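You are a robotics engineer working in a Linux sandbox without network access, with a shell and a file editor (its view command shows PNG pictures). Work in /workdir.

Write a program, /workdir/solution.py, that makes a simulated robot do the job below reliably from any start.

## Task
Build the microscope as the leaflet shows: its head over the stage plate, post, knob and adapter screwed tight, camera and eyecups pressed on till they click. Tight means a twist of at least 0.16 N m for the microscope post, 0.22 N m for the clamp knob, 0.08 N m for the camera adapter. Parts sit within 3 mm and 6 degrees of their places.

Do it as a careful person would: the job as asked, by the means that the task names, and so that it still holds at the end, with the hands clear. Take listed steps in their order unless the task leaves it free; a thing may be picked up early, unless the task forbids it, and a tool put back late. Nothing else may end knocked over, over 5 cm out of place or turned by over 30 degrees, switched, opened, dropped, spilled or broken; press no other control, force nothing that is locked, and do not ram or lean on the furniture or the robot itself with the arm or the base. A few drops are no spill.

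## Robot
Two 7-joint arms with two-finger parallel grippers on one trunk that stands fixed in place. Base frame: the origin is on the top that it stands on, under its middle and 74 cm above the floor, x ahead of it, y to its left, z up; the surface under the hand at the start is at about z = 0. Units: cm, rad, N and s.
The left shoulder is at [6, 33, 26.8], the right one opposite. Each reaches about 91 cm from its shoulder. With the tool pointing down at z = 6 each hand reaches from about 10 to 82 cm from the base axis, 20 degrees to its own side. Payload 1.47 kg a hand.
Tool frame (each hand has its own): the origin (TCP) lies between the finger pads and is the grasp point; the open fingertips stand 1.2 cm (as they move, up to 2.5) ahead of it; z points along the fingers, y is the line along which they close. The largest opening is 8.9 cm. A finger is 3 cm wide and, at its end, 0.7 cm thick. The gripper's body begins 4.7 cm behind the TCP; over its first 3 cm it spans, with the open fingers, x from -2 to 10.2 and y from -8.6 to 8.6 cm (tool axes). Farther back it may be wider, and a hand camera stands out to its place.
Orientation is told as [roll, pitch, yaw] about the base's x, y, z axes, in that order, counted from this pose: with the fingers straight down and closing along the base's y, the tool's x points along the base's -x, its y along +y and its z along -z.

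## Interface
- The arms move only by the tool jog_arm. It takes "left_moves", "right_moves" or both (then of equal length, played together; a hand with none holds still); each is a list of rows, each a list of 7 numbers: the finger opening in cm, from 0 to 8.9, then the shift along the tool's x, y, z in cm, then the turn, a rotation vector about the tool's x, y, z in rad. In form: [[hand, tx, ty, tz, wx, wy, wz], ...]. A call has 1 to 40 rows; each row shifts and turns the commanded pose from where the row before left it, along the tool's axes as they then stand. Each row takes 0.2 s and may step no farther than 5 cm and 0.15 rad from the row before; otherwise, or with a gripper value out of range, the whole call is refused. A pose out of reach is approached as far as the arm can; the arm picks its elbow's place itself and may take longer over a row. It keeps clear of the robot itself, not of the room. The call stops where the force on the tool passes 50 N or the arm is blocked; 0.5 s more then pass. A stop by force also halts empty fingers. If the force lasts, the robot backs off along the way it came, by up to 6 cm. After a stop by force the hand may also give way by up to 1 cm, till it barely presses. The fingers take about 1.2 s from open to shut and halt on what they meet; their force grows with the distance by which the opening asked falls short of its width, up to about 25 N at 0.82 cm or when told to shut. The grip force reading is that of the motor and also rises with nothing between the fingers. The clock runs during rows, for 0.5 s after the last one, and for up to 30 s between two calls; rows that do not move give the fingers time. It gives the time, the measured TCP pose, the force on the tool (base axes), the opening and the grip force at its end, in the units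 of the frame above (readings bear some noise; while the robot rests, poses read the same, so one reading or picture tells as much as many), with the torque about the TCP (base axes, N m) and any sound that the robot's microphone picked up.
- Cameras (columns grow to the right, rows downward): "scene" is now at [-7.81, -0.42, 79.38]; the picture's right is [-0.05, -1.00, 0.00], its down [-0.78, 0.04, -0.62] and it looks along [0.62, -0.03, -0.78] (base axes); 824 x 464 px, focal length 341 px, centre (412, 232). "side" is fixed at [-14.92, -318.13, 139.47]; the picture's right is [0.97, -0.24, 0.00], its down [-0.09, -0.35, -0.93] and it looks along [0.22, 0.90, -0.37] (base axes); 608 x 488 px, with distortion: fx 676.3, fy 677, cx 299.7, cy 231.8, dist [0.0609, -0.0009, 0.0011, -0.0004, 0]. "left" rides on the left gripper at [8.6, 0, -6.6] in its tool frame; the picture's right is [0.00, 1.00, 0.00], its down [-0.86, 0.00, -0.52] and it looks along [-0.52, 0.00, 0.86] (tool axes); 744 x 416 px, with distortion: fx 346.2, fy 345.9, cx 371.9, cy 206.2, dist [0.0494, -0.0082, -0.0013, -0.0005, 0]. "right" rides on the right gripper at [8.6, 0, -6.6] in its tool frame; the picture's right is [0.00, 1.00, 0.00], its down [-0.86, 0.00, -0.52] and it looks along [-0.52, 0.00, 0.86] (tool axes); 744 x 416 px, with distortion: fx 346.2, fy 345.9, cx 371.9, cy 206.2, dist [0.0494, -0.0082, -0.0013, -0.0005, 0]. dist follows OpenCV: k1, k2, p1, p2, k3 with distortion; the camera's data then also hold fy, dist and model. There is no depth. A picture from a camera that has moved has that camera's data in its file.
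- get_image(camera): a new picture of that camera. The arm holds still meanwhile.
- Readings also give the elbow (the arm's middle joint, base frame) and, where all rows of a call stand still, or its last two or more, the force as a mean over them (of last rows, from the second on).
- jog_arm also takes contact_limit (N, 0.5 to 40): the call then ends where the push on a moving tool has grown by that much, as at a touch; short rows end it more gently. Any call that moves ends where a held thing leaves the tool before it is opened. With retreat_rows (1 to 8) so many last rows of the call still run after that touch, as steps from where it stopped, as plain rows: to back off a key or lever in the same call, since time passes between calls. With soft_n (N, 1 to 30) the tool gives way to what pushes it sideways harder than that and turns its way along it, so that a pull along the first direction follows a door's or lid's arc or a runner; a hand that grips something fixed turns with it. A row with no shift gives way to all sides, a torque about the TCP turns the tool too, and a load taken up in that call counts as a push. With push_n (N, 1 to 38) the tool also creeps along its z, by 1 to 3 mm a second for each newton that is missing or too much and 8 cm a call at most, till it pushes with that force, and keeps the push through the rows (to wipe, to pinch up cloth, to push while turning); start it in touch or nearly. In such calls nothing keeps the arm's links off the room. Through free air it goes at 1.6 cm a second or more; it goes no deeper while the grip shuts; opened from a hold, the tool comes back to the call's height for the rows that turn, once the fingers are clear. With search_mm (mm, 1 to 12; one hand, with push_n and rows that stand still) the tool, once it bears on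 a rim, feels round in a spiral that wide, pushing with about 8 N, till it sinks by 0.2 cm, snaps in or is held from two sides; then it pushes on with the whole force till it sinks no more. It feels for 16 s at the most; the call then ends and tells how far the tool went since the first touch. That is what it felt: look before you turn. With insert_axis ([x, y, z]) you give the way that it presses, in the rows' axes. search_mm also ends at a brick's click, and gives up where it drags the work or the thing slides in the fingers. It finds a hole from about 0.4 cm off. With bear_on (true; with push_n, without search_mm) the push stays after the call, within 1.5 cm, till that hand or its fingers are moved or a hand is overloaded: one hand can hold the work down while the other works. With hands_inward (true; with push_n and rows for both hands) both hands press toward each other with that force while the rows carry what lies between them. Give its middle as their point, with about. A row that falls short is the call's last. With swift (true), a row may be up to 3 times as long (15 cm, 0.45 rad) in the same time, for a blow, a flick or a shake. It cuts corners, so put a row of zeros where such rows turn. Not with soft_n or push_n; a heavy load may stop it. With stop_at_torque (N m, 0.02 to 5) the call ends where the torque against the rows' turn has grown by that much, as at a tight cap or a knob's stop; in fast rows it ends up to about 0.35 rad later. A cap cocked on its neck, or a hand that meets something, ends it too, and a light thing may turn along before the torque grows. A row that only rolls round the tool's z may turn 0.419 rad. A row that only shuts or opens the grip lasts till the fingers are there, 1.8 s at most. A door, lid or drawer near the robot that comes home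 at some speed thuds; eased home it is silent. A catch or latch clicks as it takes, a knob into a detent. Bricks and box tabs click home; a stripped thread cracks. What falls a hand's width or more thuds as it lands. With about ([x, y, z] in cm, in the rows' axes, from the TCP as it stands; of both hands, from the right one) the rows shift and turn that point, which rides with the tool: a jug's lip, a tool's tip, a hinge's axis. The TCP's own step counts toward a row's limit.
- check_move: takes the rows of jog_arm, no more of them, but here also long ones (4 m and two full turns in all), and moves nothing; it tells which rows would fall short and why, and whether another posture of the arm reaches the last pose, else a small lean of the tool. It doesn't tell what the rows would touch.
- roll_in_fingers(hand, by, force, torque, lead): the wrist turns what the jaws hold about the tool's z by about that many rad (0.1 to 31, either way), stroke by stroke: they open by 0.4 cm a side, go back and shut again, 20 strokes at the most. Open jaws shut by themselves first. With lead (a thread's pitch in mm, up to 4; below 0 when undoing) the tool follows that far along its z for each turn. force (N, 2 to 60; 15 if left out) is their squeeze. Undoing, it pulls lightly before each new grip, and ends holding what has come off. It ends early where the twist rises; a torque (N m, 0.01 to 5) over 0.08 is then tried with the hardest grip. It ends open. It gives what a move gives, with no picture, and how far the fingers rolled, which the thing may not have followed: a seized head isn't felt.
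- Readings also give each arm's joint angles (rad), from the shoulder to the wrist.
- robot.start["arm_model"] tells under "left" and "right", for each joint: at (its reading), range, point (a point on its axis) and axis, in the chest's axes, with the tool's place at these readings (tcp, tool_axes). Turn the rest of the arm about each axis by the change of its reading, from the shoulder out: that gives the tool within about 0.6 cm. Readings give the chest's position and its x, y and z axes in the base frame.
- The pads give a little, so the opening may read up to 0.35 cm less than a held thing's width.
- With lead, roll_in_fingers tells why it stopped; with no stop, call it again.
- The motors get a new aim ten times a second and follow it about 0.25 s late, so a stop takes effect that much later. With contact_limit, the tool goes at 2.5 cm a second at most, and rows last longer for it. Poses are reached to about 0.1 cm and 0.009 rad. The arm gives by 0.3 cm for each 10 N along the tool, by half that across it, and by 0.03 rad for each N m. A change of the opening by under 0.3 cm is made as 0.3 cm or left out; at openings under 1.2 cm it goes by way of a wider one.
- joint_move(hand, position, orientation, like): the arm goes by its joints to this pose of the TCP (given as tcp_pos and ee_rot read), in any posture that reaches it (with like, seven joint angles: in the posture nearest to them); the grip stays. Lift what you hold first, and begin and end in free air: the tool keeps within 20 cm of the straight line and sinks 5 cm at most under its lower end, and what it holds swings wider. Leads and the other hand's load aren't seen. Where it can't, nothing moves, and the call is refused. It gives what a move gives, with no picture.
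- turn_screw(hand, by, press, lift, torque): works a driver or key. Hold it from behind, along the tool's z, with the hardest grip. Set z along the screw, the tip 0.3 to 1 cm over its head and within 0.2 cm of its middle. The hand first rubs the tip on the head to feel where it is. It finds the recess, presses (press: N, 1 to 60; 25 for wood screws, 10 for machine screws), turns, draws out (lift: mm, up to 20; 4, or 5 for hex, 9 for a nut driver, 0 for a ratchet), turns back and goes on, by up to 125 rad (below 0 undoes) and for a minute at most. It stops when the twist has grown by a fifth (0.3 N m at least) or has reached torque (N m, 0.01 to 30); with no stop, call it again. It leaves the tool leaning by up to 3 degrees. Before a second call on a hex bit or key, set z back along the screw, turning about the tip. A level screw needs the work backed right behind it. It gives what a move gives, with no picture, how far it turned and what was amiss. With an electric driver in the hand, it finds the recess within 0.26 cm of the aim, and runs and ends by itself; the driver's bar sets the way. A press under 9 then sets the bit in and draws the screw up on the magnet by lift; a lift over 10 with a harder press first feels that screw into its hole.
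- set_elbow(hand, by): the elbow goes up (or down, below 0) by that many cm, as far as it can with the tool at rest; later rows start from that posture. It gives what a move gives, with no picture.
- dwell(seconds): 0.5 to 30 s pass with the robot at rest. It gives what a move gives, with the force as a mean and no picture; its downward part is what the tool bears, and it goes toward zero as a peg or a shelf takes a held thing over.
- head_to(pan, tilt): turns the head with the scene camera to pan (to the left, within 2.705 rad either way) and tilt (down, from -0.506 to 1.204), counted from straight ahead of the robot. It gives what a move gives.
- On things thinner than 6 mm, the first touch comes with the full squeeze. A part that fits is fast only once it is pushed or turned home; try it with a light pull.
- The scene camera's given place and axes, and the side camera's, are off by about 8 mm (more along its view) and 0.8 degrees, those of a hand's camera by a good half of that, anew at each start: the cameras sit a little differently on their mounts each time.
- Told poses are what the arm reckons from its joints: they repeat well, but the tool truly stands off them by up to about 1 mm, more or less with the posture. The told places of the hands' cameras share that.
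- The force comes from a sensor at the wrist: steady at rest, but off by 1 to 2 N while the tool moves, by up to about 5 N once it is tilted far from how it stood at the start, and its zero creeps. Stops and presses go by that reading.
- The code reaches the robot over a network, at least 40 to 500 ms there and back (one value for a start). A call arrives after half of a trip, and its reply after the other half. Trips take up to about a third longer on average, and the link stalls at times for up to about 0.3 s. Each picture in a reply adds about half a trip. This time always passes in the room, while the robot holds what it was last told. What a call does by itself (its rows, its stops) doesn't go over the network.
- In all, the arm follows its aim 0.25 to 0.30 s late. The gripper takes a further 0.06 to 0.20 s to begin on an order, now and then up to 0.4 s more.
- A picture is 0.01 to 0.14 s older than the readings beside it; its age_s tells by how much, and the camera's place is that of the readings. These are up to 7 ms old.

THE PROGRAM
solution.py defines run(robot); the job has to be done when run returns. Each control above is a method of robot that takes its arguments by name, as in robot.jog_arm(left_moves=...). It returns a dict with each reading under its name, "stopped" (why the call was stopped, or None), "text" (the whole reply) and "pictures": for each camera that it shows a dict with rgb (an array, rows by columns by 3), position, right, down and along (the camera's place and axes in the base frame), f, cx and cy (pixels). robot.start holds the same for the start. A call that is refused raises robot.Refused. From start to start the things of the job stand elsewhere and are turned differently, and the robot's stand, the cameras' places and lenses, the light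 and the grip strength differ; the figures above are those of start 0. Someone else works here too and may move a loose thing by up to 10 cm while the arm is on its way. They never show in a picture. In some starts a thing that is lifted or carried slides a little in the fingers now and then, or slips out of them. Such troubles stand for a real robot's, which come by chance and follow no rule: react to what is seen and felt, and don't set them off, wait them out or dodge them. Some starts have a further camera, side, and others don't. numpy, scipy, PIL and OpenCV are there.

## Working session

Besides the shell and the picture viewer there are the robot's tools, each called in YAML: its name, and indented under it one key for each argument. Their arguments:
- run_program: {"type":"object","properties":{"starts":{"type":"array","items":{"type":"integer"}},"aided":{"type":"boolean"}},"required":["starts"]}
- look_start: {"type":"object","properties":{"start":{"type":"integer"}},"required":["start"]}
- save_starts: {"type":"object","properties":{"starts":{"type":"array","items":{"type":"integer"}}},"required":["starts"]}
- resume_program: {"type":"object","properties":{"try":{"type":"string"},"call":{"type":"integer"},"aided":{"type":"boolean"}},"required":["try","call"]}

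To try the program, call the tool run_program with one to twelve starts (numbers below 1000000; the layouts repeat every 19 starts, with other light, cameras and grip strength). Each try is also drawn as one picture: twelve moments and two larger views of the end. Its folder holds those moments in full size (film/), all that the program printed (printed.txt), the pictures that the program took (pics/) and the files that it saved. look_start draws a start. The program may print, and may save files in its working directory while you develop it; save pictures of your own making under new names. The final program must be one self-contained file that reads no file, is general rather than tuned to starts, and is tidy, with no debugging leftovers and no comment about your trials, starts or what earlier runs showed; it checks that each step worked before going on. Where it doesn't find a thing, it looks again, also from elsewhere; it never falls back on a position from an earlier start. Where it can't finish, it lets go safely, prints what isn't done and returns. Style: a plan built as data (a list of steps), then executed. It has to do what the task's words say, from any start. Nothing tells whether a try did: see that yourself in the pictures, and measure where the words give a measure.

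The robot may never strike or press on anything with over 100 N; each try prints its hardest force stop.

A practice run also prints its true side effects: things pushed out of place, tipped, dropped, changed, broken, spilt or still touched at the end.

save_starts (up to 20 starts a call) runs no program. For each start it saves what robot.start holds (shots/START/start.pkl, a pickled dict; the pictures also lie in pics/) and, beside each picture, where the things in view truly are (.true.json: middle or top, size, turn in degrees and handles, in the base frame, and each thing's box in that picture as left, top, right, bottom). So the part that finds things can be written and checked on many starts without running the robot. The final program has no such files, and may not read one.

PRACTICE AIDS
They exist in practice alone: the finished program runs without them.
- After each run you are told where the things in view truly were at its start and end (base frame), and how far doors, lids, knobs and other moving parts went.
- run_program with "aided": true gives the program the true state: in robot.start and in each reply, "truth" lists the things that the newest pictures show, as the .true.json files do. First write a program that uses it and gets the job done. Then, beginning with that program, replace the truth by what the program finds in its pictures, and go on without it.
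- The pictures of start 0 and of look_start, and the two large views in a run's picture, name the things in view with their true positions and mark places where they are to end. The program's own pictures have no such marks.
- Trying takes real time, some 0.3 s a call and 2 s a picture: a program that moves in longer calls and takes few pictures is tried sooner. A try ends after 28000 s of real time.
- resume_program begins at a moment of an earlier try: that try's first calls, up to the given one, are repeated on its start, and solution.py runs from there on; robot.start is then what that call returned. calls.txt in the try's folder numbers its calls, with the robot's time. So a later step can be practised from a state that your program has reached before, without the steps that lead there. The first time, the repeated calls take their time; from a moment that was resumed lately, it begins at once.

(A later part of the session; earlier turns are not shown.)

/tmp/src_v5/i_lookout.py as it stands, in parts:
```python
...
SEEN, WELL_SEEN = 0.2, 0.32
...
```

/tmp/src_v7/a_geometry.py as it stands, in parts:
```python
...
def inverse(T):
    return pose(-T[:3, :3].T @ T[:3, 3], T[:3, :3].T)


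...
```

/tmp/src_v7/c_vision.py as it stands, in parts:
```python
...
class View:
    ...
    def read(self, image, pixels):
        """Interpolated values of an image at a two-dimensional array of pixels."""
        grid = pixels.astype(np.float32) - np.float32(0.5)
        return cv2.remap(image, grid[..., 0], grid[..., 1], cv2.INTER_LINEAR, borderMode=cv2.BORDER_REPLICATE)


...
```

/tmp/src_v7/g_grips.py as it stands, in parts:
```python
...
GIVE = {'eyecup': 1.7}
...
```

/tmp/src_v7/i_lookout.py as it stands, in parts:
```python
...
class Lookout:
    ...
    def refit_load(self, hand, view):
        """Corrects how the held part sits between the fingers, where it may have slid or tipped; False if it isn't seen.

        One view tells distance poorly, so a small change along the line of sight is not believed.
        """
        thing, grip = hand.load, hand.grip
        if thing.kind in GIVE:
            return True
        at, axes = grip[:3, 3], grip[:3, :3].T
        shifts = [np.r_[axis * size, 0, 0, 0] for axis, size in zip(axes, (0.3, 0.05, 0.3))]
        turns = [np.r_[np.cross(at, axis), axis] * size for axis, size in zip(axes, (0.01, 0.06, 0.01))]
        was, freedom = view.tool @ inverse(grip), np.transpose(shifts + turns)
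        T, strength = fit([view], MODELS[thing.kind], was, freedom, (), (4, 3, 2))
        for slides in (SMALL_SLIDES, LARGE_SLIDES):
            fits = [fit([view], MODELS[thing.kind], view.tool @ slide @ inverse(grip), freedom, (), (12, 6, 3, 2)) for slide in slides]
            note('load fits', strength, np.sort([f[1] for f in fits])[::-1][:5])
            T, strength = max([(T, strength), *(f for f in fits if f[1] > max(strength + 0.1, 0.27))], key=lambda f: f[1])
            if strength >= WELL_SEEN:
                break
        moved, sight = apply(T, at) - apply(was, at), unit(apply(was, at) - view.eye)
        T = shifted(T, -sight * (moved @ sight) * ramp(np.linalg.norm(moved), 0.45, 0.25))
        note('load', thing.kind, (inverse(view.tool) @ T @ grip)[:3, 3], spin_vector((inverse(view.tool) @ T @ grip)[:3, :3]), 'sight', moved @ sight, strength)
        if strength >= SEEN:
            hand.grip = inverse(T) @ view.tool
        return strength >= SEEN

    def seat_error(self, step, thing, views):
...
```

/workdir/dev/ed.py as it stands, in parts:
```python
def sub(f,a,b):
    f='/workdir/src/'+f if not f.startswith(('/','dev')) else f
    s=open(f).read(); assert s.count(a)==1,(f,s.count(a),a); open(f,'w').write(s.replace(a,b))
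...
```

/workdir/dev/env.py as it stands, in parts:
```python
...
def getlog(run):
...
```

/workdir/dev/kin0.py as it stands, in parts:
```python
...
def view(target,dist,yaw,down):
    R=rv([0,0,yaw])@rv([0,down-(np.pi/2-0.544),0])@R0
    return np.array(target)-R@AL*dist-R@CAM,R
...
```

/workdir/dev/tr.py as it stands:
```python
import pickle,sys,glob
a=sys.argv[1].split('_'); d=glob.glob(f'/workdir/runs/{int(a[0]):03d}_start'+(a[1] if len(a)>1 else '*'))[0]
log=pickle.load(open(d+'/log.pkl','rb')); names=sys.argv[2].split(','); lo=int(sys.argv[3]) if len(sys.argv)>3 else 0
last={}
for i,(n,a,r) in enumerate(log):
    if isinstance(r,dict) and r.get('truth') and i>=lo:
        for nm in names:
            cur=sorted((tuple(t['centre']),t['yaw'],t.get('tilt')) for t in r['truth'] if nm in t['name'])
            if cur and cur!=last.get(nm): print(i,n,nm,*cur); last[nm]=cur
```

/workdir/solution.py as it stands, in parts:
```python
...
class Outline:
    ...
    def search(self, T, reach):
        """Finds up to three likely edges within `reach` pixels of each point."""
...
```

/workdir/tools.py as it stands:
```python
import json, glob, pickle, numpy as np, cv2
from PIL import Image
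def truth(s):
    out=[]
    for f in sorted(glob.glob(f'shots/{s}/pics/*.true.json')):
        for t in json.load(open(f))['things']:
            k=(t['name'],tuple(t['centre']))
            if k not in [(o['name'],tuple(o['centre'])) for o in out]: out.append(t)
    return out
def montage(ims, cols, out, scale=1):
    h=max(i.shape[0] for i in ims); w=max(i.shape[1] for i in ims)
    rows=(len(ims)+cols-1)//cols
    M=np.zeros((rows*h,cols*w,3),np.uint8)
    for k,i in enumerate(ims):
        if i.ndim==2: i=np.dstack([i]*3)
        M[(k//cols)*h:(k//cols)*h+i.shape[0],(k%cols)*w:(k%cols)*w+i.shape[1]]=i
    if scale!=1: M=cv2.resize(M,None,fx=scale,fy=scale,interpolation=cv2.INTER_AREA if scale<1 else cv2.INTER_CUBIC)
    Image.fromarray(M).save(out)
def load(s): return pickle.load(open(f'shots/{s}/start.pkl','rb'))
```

View /workdir/pics/m1.png

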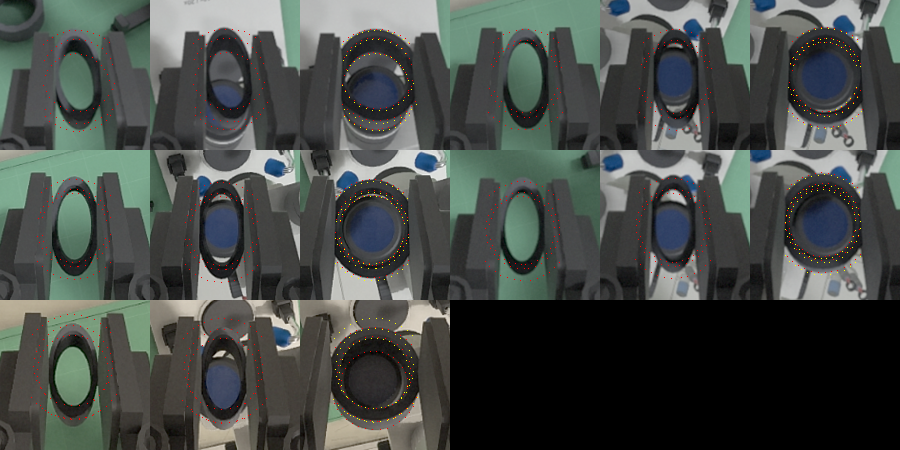

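```bash
cd /workdir && cat > /tmp/e4.py <<'EOF'
exec(open('dev/ed.py').read())
sub('i_lookout.py','''        if thing.kind in GIVE:
            return True
''','''        if hand.width < hand.load_width - 1.2:  # squashed out of shape
            return True
''')
sub('i_lookout.py','''            hand.grip = inverse(T) @ view.tool
        return strength >= SEEN
''','''            hand.grip = inverse(T) @ view.tool
        return strength >= SEEN or thing.kind in GIVE
''')
EOF
python3 /tmp/e4.py; cat > dev/t46.py <<'EOF'
exec(open('/workdir/dev/env.py').read())
log=getlog('31_73')
for i in range(490,516):
    n,a,r=log[i]
    if n=='joint_move': print(i,a['hand'],np.array(a['position']),np.array(a['like']),r[:60] if isinstance(r,str) else np.array(r[a['hand']+'_joint angles'])-a['like'])
EOF
python3 dev/t46.py;  python3 dev/n.py 31_73 490 516 | grep 'leg\|TROUB' | cut -c1-120; python3 dev/n.py 31_75 200 240 -a | grep -v 'fits' | cut -c1-150; python3 dev/n.py 31_79 40 60 | cut -c1-120; python3 dev/n.py 31_78 165 185 | grep 'leg\|TROUB\|load l'| cut -c1-120
```

```text
490 right [39.57 20.72 15.16] [ 1.01  0.47  0.    1.71  0.01  0.74 -0.04] [ 0. -0. -0.  0.  0. -0.  0.]
493 right [34.5  23.89 10.36] [ 1.36  0.91  0.    1.17 -0.77  1.42  2.15] it found no way there; nothing moved
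494 right [35.62 22.28 10.4 ] [ 1.19  0.69 -0.    1.44 -0.38  1.08  1.05] [-0.    0.    0.01 -0.   -0.    0.01  0.01]
495 right [34.5  23.89 10.36] [ 1.36  0.91  0.    1.17 -0.77  1.42  2.15] it found no way there; nothing moved
496 right [34.98 22.87  9.74] [ 1.27  0.8   0.    1.3  -0.57  1.26  1.61] [ 0.    0.   -0.01 -0.    0.01  0.   -0.  ]
497 right [34.5  23.89 10.36] [ 1.36  0.91  0.    1.17 -0.77  1.42  2.15] it found no way there; nothing moved
498 right [34.75 23.32  9.9 ] [ 1.32  0.86 -0.    1.23 -0.67  1.34  1.88] [-0.    0.    0.   -0.   -0.    0.01  0.  ]
499 right [34.5  23.89 10.36] [ 1.36  0.91  0.    1.17 -0.77  1.42  2.15] it found no way there; nothing moved
500 left [30. 31. 48.] [ 0.08 -0.63  0.    1.85 -0.    1.92  0.87] [-0.01  0.    0.    0.    0.01 -0.   -0.01]
501 right [42.12 19.52 14.8 ] [0.96 0.65 0.   1.36 0.03 1.14 1.47] [-0.   -0.    0.01  0.   -0.01 -0.01  0.01]
503 right [41.11 23.28 14.8 ] [ 1.01  0.79  0.    1.12 -0.    1.26 -0.03] [-0.02 -0.01  0.03  0.01 -0.02 -0.01  0.01]
505 left [33. 40. 50.] [-0.25 -0.48  0.    1.69 -0.    1.94  0.53] [ 0.01  0.   -0.01 -0.01  0.    0.    0.  ]
506 left [33. 40. 42.] [-0.25 -0.61  0.    2.03 -0.    1.72  0.53] [ 0.01  0.   -0.01 -0.   -0.    0.    0.  ]
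507 right [33.58 24.42  9.39] [ 1.42  1.03  0.    1.05 -0.86  1.55  2.19] it found no way there; nothing moved
508 right [36.82 22.57  9.67] [ 1.21  0.91  0.01  1.09 -0.44  1.4   1.09] [ 0.01 -0.   -0.01  0.01  0.01 -0.   -0.  ]
509 right [33.58 24.42  9.39] [ 1.42  1.03  0.    1.05 -0.86  1.55  2.19] it found no way there; nothing moved
510 right [35.31 22.99  8.97] [ 1.32  0.97  0.    1.07 -0.65  1.47  1.64] [ 0.01  0.   -0.01 -0.    0.01  0.   -0.01]
511 right [33.58 24.42  9.39] [ 1.42  1.03  0.    1.05 -0.86  1.55  2.19] it found no way there; nothing moved
512 right [34.48 23.54  9.05] [ 1.37  1.   -0.01  1.06 -0.75  1.51  1.91] it found no way there; nothing moved
513 right [38.25 13.37 25.8 ] [ 1.1   0.44 -0.01  1.38 -0.32  1.49  1.53] [-0.04 -0.    0.05 -0.   -0.02  0.01  0.01]
514 right [34.96  1.94 38.89] [ 0.88 -0.1   0.    1.7   0.    1.5   1.43] [ 0.   -0.   -0.01  0.   -0.   -0.    0.  ]
515 right [ 33. -50.  42.] [ 0.43 -0.66 -0.6   1.92 -0.36  1.78  1.43] [ 0.05 -0.03 -0.02 -0.   -0.03  0.01  0.03]
[491] leg eyepiece 2.31 right 5 1.10 [57.63 -1.12 20.67] True
[499] TROUBLE joint_move was refused: it found no way there; nothing moved None ['', '']
[499] leg eyepiece 2.91 right 7 1.25 [57.63 -1.12 20.67] True
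[512] TROUBLE joint_move was refused: it found no way there; nothing moved None ['', '']
[512] leg eyepiece 3.04 left 7 1.25 [57.63 -1.12 20.67] True
[200] load post [-0.14 0.02 -0.33] [-0. 0.01 -0. ] sight -0.15 0.46
[203] put down [ 0.1 0.09 -0.05] [ 0.1 -1.5 -0.6]
[205] leg post 0.02 left 0 0.00 [43.64 -8.1 2.27] True
[209] refit post [ 0.26 0.16 -0.17] up [ 0.03 -0.01 1. ] 0.28
[209] seek post [[ 1. -0.04 0.03] / [41.35 42.5 7.96]] 0.24
[209] leg post 0.02 left 0 0.00 [43.64 -8.1 2.27] True
[211] there post [ 0.06 -0.14 -0.04] 0.20
[211] refit post [ 0.07 -0.09 0.08] up [-0.03 0. 1. ] 0.19
[213] descent [-0.01 -0. 0.02] [ 0.2 -0.2 0. ]
[214] there post [-0.01 -0.13 -0.01] 0.19
[215] width 2.48 2.49 [ 0.1 -0.4 0. ] 27.7
[216] lifted None 2.48 [ 0. -0.2 -2.5]
[217] load post [ 0.12 -0.01 0.02] [ 0. -0.01 0. ] sight -0.29 0.28
[219] load post [0.05 0.02 0.04] [ 0. -0. 0.] sight -0.25 0.38
[220] == post hover t 433.80
[221] load post [0.05 0.02 0.06] [ 0. 0.02 -0. ] sight 0.08 0.38
[221] TROUBLE the post is held askew None ['', '']
[225] load post [ 0.01 -0. 0.02] [ 0. 0.01 -0. ] sight 0.10 0.30
[228] put down [ 0.04 -0.02 -0.49] [ 0.2 -0.2 -2.5]
[230] leg post 0.71 right 0 0.00 [43.64 -8.1 2.27] True
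[236] refit post [-0.3 -0.02 -0.52] up [0. 0. 1.] 0.33
[236] leg post 0.57 right 0 0.00 [43.64 -8.1 2.27] True
[239] there post [ 0.06 0.04 -0.03] 0.24
[239] refit post [-0.01 -0. -0.09] up [ 0. -0. 1.] 0.28
[41] leg stage plate 1.83 right 0 0.00 [52.19 1.99 2.3 ] True
[50] load stage plate [0.01 0.02 0.01] [ 0. -0. -0.] sight 0.11 0.70
[50] TROUBLE the right hand finds no way with the stage plate None ['', '']
[55] load stage plate [-0. 0.01 -0. ] [0. 0. 0.] sight 0.11 0.63
[58] put down [ 0.06 0.07 -0.29] [ 0.1 -0.1 2.3]
[60] leg stage plate 2.68 right 0 0.00 [52.19 1.99 2.3 ] True
[168] leg lamp 12.41 right 27 1.50 [ 55.93 -45.3 0.61] False
[178] load lamp [-0.15 -0.01 -0.18] [ 0. -0.01 -0. ] sight -0.02 0.53
[178] TROUBLE the right hand finds no way with the lamp None ['', '']
[183] load lamp [-0.02 -0. -0.02] [0. 0. 0.] sight -0.10 0.63
```

```bash
cd /workdir && for r in 31_72 31_74 31_78; do echo $r; python3 dev/tr.py $r 'microscope post' 230 | cut -c1-100 | tail -7; grep 'roll ' runs/0${r/_/_start}/notes.txt | cut -c1-75 | tail -9; done
```

```text
31_72
230 get_image microscope post ((38.7, 1.9, 11.4), 149.0, 0)
609 jog_arm microscope post ((38.6, 1.9, 11.4), 149.0, 0)
[208] roll 31 18.33 None 
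[209] roll 31 18.68 the twist at the wrist rose to the torque asked for 
[303] roll 31 19.20 None 
[304] roll 31 34.91 None 
[305] roll 31 38.76 the twist at the wrist rose to the torque asked for 
[318] roll -1.00 37.77 None 
[338] roll 31 38.40 the twist at the wrist rose to the torque asked for 
[422] roll 31 12.72 the twist at the wrist rose to the torque asked for 
31_74
286 jog_arm microscope post ((43.7, -8.0, 11.8), 84.0, 0)
288 roll_in_fingers microscope post ((43.7, -8.0, 11.4), 114.0, 0)
289 roll_in_fingers microscope post ((43.7, -8.0, 11.4), 87.0, 0)
511 jog_arm microscope post ((43.8, -8.0, 11.4), 87.0, 0)
512 jog_arm microscope post ((43.7, -8.0, 11.4), 87.0, 0)
670 jog_arm microscope post ((43.7, -8.1, 11.4), 87.0, 0)
671 jog_arm microscope post ((43.7, -8.0, 11.4), 87.0, 0)
[288] roll 31 18.33 None 
[289] roll 31 18.50 the twist at the wrist rose to the torque asked for 
[388] roll 31 17.80 None 
[389] roll 31 33.51 None 
[390] roll 31 38.45 the twist at the wrist rose to the torque asked for 
[402] roll -1.00 37.45 None 
[420] roll 31 38.26 the twist at the wrist rose to the torque asked for 
[481] roll 31 11.85 the twist at the wrist rose to the torque asked for 
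31_78
267 roll_in_fingers microscope post ((43.7, 2.0, 11.4), -32.0, 0)
297 jog_arm microscope post ((43.7, 1.9, 11.4), -31.0, 0)
356 roll_in_fingers microscope post ((43.6, 1.9, 11.4), -31.0, 0)
416 jog_arm microscope post ((43.7, 1.9, 11.4), -31.0, 0)
686 jog_arm microscope post ((43.6, 1.9, 11.4), -31.0, 0)
692 jog_arm microscope post ((43.5, 1.8, 11.4), -31.0, 0)
770 jog_arm microscope post ((43.4, 1.9, 11.4), -31.0, 0)
[266] roll 31 18.50 None 
[267] roll 31 18.66 the twist at the wrist rose to the torque asked for 
[355] roll 31 19.02 None 
[356] roll 31 34.73 None 
[357] roll 31 38.76 the twist at the wrist rose to the torque asked for 
[369] roll -1.00 37.77 None 
[387] roll 31 38.57 the twist at the wrist rose to the torque asked for 
[452] roll 31 12.83 the twist at the wrist rose to the torque asked for 
```

```bash
cd /workdir && sed -n 80,300p src/c_vision.py
```

```text
    def read(self, image, pixels):
        """Interpolated values of an image at a two-dimensional array of pixels."""
        grid = pixels.astype(np.float32) - np.float32(0.5)
        return cv2.remap(image, grid[..., 0], grid[..., 1], cv2.INTER_LINEAR, borderMode=cv2.BORDER_REPLICATE)


class Outline:
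    """The edges of a model at pose T that one view can see, with the colour due on each side (-1: background)."""

    def __init__(self, view, solids, T, others=(), pitch=3.0):
        self.view = view
        eye = apply(inverse(T), view.eye)
        pixel = np.linalg.norm(eye) / view.focal[0]
        found = [s.edges(eye, pitch * pixel) for s in solids]
        points, along = (np.vstack([f[k] for f in found]) for k in (0, 1))
        owner = np.concatenate([np.full(len(f[0]), i) for i, f in enumerate(found)])
        depth, rays = np.linalg.norm(points - eye, axis=1), unit(points - eye)
        across = unit(np.cross(rays, along))
        keep = view.inside(view.project(apply(T, points))) & (np.abs((rays * along).sum(1)) < 0.97)
        colours = np.array([COLOURS.index(s.colour) for s in solids] + [-1])
        screens = [s.moved(inverse(T)) for s in [*view.screens, *others]]
        sides = []
        for sign in (-1, 1):
            sides.append(first_hit(solids, eye, unit(rays + sign * across * 0.7 / view.focal[0])))
            keep &= first_hit(screens, eye, unit(rays + sign * across * 3.0 / view.focal[0]))[0] > depth - 0.3
        (t0, n0, i0), (t1, n1, i1) = sides
        keep &= np.maximum(t0, t1) > depth - 0.1
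        keep &= (i0 == owner) | (i1 == owner)
        same = colours[i0] == colours[i1]
        keep &= ~same | ((n0 * n1).sum(1) < 0.8) & ~np.array([s.smooth for s in solids])[owner]
        self.points, self.across, self.owner = points[keep], across[keep], owner[keep]
        self.sides = np.c_[colours[i0], colours[i1]][keep]
        self.trust = np.where(same, 0.4, 1.0)[keep]

    def locate(self, T, camera=None):
        """The edge points' pixels and the unit normals there."""
        at = self.view.project(apply(T, self.points), camera)
        return at, unit(self.view.project(apply(T, self.points + 0.01 * self.across), camera) - at)

    def profile(self, T, reach):
        """Steps along each normal, the contrast there, and how well an edge there suits the model (0 to 1)."""
        view = self.view
        self.at, self.normal = self.locate(T)
        steps = np.arange(-reach - 2, reach + 2.1, 0.5)
        line = self.at[:, None] + steps[:, None] * self.normal[:, None]
        sideways = (self.normal[:, ::-1] * [1, -1])[:, None]
        rgb = sum(view.read(view.rgb, line + k * sideways) for k in (-1, 0, 1)) / 3
        rise = rgb[:, 6:-2] - rgb[:, 2:-6]
        contrast = np.sqrt((rise ** 2).mean(-1))
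        light = np.minimum(rgb[:, 8:].mean(-1), rgb[:, :-8].mean(-1))
        suits = 1 - np.exp(-np.maximum(contrast - 0.008, 0) / (0.025 + 0.07 * light))
        shares = {c: view.read(view.colour[c], line) for c in np.unique(self.sides) if c >= 0}
        for side, (own, other) in enumerate(((slice(None, -8), slice(8, None)), (slice(8, None), slice(None, -8)))):
            for c, share in shares.items():
                rows = self.sides[:, side] == c
                suits[rows] *= 0.2 + 0.8 * share[rows, own]
                rows &= self.sides[:, 1 - side] != c
                if c == BLACK:
                    suits[rows] *= np.where(rise[rows].mean(-1) * (1 - 2 * side) > 0, 1.0, 0.2)
                if c != METAL:
                    suits[rows] *= 1 - 0.6 * share[rows, other]
        return steps[4:-4], contrast, suits

    def search(self, T, reach):
        """Finds up to three likely edges within `reach` pixels of each point."""
        steps, contrast, suits = self.profile(T, reach + 0.5)
        before, middle, after = contrast[:, :-2], contrast[:, 1:-1], contrast[:, 2:]
        worth = np.where((middle >= before) & (middle > after), suits[:, 1:-1], 0)
        offset = steps[1:-1] + 0.25 * (before - after) / np.minimum(before - 2 * middle + after, -1e-6)
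        best = np.argsort(-worth, 1)[:, :3]
        self.offsets, self.worth = np.take_along_axis(offset, best, 1), np.take_along_axis(worth, best, 1)

    def slip(self, T, camera=None):
        """How far each point has moved along its normal since the search."""
        return ((self.view.project(apply(T, self.points), camera) - self.at) * self.normal).sum(1)

    def match(self, slip, spread):
        """Each point's miss from its likeliest edge, and the weight that it deserves."""
        miss = self.offsets - slip[:, None]
        weight = self.worth * np.exp(-0.5 * (miss / spread) ** 2)
        best = weight.argmax(1)[:, None]
        return np.take_along_axis(miss, best, 1)[:, 0], np.take_along_axis(weight, best, 1)[:, 0] * self.trust


def nudged(T, by):
    """T shifted by by[:3] and turned by by[3:], in its own axes."""
    return T @ pose(by[:3], spin(by[3:]))


def settle(outlines, slips, spread, prior, values):
    """Improves parameters so that slips(parameters), a list with one array an outline, meets the found edges.

    `prior` holds the parameters' likely sizes.
    """
    base = np.concatenate(slips(values))
    jacobian = np.stack([np.concatenate(slips(values + 1e-4 * e)) - base for e in np.eye(len(values))], 1) / 1e-4
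    for _ in range(5):
        miss, weight = map(np.concatenate, zip(*(o.match(s, spread) for o, s in zip(outlines, slips(values)))))
        weighted = jacobian.T * weight
        information = weighted @ jacobian + np.diag(1 / prior ** 2)
        values = values + np.linalg.solve(information, weighted @ miss - values / prior ** 2)
    return values


def outlines_of(views, solids, T, others=()):
    return [o for o in (Outline(view, solids, T, others) for view in views) if len(o.points) >= 12]


def support(outlines, slips):
    """The share of the model's visible edges that lie on edges in the pictures; small solids count for more."""
    owner = np.concatenate([o.owner for o in outlines])
    matched = np.bincount(owner, np.concatenate([o.match(slip, 1.0)[1] for o, slip in zip(outlines, slips)]))
    due = np.bincount(owner, np.concatenate([o.trust for o in outlines]))
    return (matched / np.sqrt(due + 3)).sum() / (1 + (due / np.sqrt(due + 3)).sum())


def fit_linked(views, bodies, poses, count, reaches):
    """The `count` parameters for which bodies at poses(parameters) meet the edges in the views, and their support.

    A body is a list of solids with a list of the solids that may hide it. A parameter is likely to lie within 1.
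    """
    values, strength = np.zeros(count), 0.0
    for reach in reaches:
        now = poses(values)
        found = {o: k for k, (solids, others) in enumerate(bodies) for o in outlines_of(views, solids, now[k], others)}
        if not found:
            return values, 0.0
        for outline, k in found.items():
            outline.search(now[k], reach)

        def slips(trial):
            moved = poses(trial)
            return [outline.slip(moved[k]) for outline, k in found.items()]

        values = settle(found, slips, max(0.7, reach / 2.5), np.full(count, 0.5), values)
        strength = support(found, slips(values))
    return values, strength


def fit(views, solids, T, prior, others=(), reaches=(6, 3, 2)):
    """Moves a model from pose T until its edges meet those in the views.

    `prior` tells how far T may be off: along and about the axes of T, or as a 6 x n matrix whose columns are
    the motions that are free. Returns the pose and its support.
    """
    freedom = np.diag(prior) if np.ndim(prior) == 1 else np.asarray(prior)
    values, strength = fit_linked(views, [(solids, others)], lambda v: [nudged(T, freedom @ v)], freedom.shape[1], reaches)
    return nudged(T, freedom @ values), strength


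class Chart:
    """The colours of several views laid onto level planes over a piece of the bench, to seek models in.

    The colours of the solids that are `known` are faded.
    """

    def __init__(self, views, low, high, cell=0.25, ground=lambda xy: 0.0, known=()):
        self.views, self.cell, self.colours = views, cell, {view: view.unexplained(known) for view in views}
        self.grid = np.stack(np.meshgrid(*(np.arange(a, b, cell) for a, b in zip(low, high)), indexing='ij'), -1)
        self.ground = np.broadcast_to(ground(self.grid), self.grid.shape[:2])
        self.masks = [cv2.erode(np.float32(view.render(view.screens) < 0), np.ones((9, 9))) for view in views]
        self.levels = {}

    def level(self, z):
        """Each colour's share at height z over the ground; where no view sees, all are zero."""
        if z not in self.levels:
            points = np.dstack([self.grid, self.ground + z])
            total, count = np.zeros((len(COLOURS), *self.ground.shape), np.float32), 0.05
            for view, mask in zip(self.views, self.masks):
                pixels = view.project(points)
                sharpness = (25 / np.linalg.norm(points - view.eye, axis=-1)) ** 3
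                weight = (view.inside(pixels) * view.read(mask, pixels) * sharpness).astype(np.float32)
                total += np.stack([view.read(share, pixels) for share in self.colours[view]]) * weight
                count = count + weight
            self.levels[z] = total / count
        return self.levels[z]

    def probes(self, solids):
        """Points on a model's top with their colours, and points around it that should lack them."""
        corners = np.vstack([s.T[:3, 3] + sign * np.abs(s.T[:3, :3]) @ s.half for s in solids for sign in (-1, 1)])
        low, high = corners.min(0)[:2], corners.max(0)[:2]
        pitch = max(0.22, math.sqrt(np.prod(high - low)) / 16)
        flat = np.stack(np.meshgrid(*(np.arange(a - 3 * pitch, b + 3 * pitch, pitch) for a, b in zip(low, high))), -1)
        flat = flat.reshape(-1, 2)
        depth, _, index = first_hit(solids, 1e4 * Z, unit(np.c_[flat, np.full(len(flat), -1e4)]))
        on = index >= 0
        apart = np.linalg.norm(flat[:, None] - flat[on], axis=-1)
        nearest = np.flatnonzero(on)[apart.argmin(1)]
        around = (apart.min(1) > 1.3 * pitch) & (apart.min(1) < 3.1 * pitch)
        colours = np.array([COLOURS.index(s.colour) for s in solids])[index[nearest]]
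        weights = np.where(on, 1 / np.sqrt(np.bincount(index[on]) + 1)[index[nearest]], 0)
        weights = weights / weights.sum() - 0.6 * around / around.sum()
        used = weights != 0
        return flat[used], np.round(2 * (1e4 - depth[nearest]))[used] / 2, colours[used], weights[used]

    def seek(self, solids, yaws=(0.0,), count=4, apart=2.0, allowed=True):
        """The likeliest places of a model that rests on the ground, as (score, pose)."""
        flat, heights, colours, weights = self.probes(solids)
        pad = int(np.linalg.norm(flat, axis=1).max() / self.cell) + 2
        rows, columns = self.ground.shape
        padded = {key: np.pad(self.level(key[0])[key[1]], pad) for key in set(zip(heights, colours))}
        best, best_yaw = np.full((rows, columns), -1.0), np.zeros((rows, columns))
        for yaw in yaws:
            score = np.zeros((rows, columns), np.float32)
            cells = np.round(flat @ spin(Z * yaw)[:2, :2].T / self.cell).astype(int) + pad
            for (i, j), z, colour, weight in zip(cells, heights, colours, weights):
                score += np.float32(weight) * padded[z, colour][i:i + rows, j:j + columns]
            best_yaw[score > best] = yaw
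            best = np.maximum(best, score)
        best, found = np.where(allowed, best, -1), []
        for _ in range(count):
            cell = np.unravel_index(best.argmax(), best.shape)
            found.append((best[cell], pose((*self.grid[cell], self.ground[cell]), spin(Z * best_yaw[cell]))))
            best[np.linalg.norm(self.grid - self.grid[cell], axis=-1) < apart] = -1
        return found
```

```bash
cd /workdir && ls runs/031_start72 && cat > dev/t47.py <<'EOF'
exec(open('/workdir/dev/env.py').read())
for d in sorted(sum((glob.glob(f'runs/{a}_*') for a in sys.argv[1:]),[])):
    log=pickle.load(open(d+'/log.pkl','rb')); now={}; tr={k:[] for k in('post','knob','adapter')}; tight={}
    for i,(n,a,r) in enumerate(log):
        if not isinstance(r,dict): continue
        seen={t['name']:t['yaw'] for t in r.get('truth',[])}; now.update(seen)
        if n=='roll_in_fingers' and 'torque asked' in (r['stopped'] or ''):
            k={0.26:'post',0.32:'knob',0.18:'adapter'}.get(round(a['torque'],2)); tr[k]=[]; tight[k]=1
        for k,(p,q) in dict(post=('microscope post','microscope base'),knob=('clamp knob','microscope post'),adapter=('camera adapter','microscope head')).items():
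            if k in tight and p in seen and q in now: tr[k].append(now[p]-now[q])
    print(d[5:],*[f"{k} {(v[-1]-v[0]+180)%360-180:+.0f} ({len(v)})" for k,v in tr.items() if v])
EOF
python3 dev/t47.py 025 026 027 031
```

```text
calls.txt
check.pkl
film
film.png
log.pkl
notes.txt
pics
printed.txt
solution.py
025_start38 post +0 (323) knob +0 (241) adapter +0 (186)
025_start39 post +0 (349) knob +0 (236) adapter -1 (187)Traceback (most recent call last):
  File "/workdir/dev/t47.py", line 6, in <module>
    seen={t['name']:t['yaw'] for t in r.get('truth',[])}; now.update(seen)
                    ~^^^^^^^
KeyError: 'yaw'
```

```bash
cd /workdir && sed -i "s/for t in r.get('truth',\[\])}/for t in r.get('truth',[]) if 'yaw' in t}/" dev/t47.py && python3 dev/t47.py 025 026 027 031
```

```text
025_start38 post +0 (323) knob +0 (241) adapter +0 (186)
025_start39 post +0 (349) knob +0 (236) adapter -1 (187)
026_start42 post +0 (363) knob +0 (235) adapter +0 (181)
026_start43 post -1 (306) knob +0 (225) adapter +1 (171)
026_start44 post +0 (371) knob +0 (285) adapter +0 (227)
026_start45 post +0 (318) knob +0 (234) adapter +1 (179)
026_start46 post +0 (418) knob +0 (258) adapter +0 (187)
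026_start47
027_start47 post +0 (409) knob +0 (261) adapter -1 (200)
027_start48 post +0 (397) knob +0 (270) adapter +0 (207)
027_start49
027_start50 post +0 (363) knob +0 (275) adapter +0 (217)
027_start51 post +0 (384) knob +1 (258) adapter +0 (200)
027_start52
031_start72 post +0 (426) knob +0 (297) adapter +0 (213)
031_start73 post +0 (385) knob +0 (294) adapter +0 (229)
031_start74 post +0 (392) knob +0 (261) adapter -1 (200)
031_start75 post +0 (328) knob +0 (240) adapter +1 (182)
031_start78 post +0 (536) knob +1 (416) adapter +0 (351)
031_start79 post +0 (403) knob +0 (304) adapter +0 (244)
```

```bash
cd /workdir && cat > build.py <<'EOF'
import sys,glob,re
parts=[open(f).read().strip('\n') for f in sorted(glob.glob('/workdir/src/*.py'))]
if sys.argv[1:]:
    parts+=[open('/workdir/dev/'+a+'.py').read().strip('\n') for a in sys.argv[1:]]
text='\n\n\n'.join(parts)+'\n'
if not sys.argv[1:]:
    text=re.sub(r'^ +(note|rep|checkpoint)\(.*\)\n','',text,flags=re.M)
open('/workdir/solution.py','w').write(text)
compile(text,'solution.py','exec')
EOF
cat > dev/lint.py <<'EOF'
import ast,re,collections,builtins
s=open('/workdir/solution.py').read(); t=ast.parse(s)
loads=collections.Counter(n.id for n in ast.walk(t) if isinstance(n,ast.Name) and isinstance(n.ctx,ast.Load))
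attrs=collections.Counter(n.attr for n in ast.walk(t) if isinstance(n,ast.Attribute) and isinstance(n.ctx,ast.Load))
top=set()
for n in t.body:
    names=[n.name] if isinstance(n,(ast.FunctionDef,ast.ClassDef)) else [a.asname or a.name for a in n.names] if isinstance(n,(ast.Import,ast.ImportFrom)) else [m.id for m in ast.walk(n) if isinstance(m,ast.Name) and isinstance(m.ctx,ast.Store)]
    top|=set(names)
    for k in names:
        if not loads[k] and k!='run': print('unused global',k)
for n in ast.walk(t):
    if isinstance(n,ast.ClassDef):
        for m in n.body:
            if isinstance(m,ast.FunctionDef) and not attrs[m.name] and m.name[0]!='_': print('unused method',n.name,m.name)
    if isinstance(n,ast.Attribute) and isinstance(n.ctx,ast.Store) and not attrs[n.attr]: print('unused attr',n.attr,n.lineno)
funcs=[n for n in t.body if isinstance(n,ast.FunctionDef)]+[m for n in t.body if isinstance(n,ast.ClassDef) for m in n.body if isinstance(m,ast.FunctionDef)]
for f in funcs:
    st={m.id for m in ast.walk(f) if isinstance(m,ast.Name) and isinstance(m.ctx,ast.Store)}|{a.arg for m in ast.walk(f) if isinstance(m,ast.arguments) for a in m.args+[x for x in(m.vararg,m.kwarg) if x]}|{m.name for m in ast.walk(f) if isinstance(m,(ast.FunctionDef,ast.ExceptHandler)) and m is not f and m.name}
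    ld={m.id for m in ast.walk(f) if isinstance(m,ast.Name) and isinstance(m.ctx,ast.Load)}
    if st-ld-{'_','self'}: print('unused local',f.name,st-ld-{'_','self'})
    if ld-st-top-set(dir(builtins)): print('UNDEFINED',f.name,ld-st-top-set(dir(builtins)))
L=s.split('\n'); print(len(L),'lines;',sum(len(l)>120 for l in L),'over 120')
for i,l in enumerate(L):
    if re.search(r'note\(|checkpoint|\brep\(|trial|earlier run|TODO|debug',l,re.I): print(i+1,l)
EOF
python3 build.py && python3 dev/lint.py; grep -n '.\{121,\}' src/*.py | grep -v ' note(' | cut -d: -f1,2 | tr '\n' ' '
```

```text
unused global RED
unused global GREEN
unused method View on_level
unused local __init__ {'xy'}
UNDEFINED move {'stride'}
unused local holding {'trouble'}
2401 lines; 38 over 120
510         def slips(trial):
511             moved = poses(trial)
1096         def slips(trial):
1097             return [o.slip(nudged(base, trial[6:]), nudged(o.view.told, trial[:6])) for o in outlines]
src/c_vision.py:6 src/c_vision.py:14 src/c_vision.py:75 src/c_vision.py:226 src/d_arms.py:95 src/d_arms.py:96 src/d_arms.py:97 src/d_arms.py:262 src/e_bench.py:30 src/e_bench.py:158 src/f_survey.py:17 src/f_survey.py:130 src/f_survey.py:137 src/f_survey.py:150 src/f_survey.py:159 src/f_survey.py:216 src/g_grips.py:46 src/g_grips.py:56 src/g_grips.py:110 src/g_grips.py:133 src/g_grips.py:138 src/g_grips.py:165 src/g_grips.py:306 src/h_plan.py:56 src/i_lookout.py:10 src/i_lookout.py:57 src/i_lookout.py:83 src/i_lookout.py:148 src/i_lookout.py:180 src/i_lookout.py:252 src/i_lookout.py:256 src/i_lookout.py:267 src/i_lookout.py:280 src/i_lookout.py:282 src/i_lookout.py:296 src/j_job.py:53 src/j_job.py:178 src/j_job.py:197 
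```

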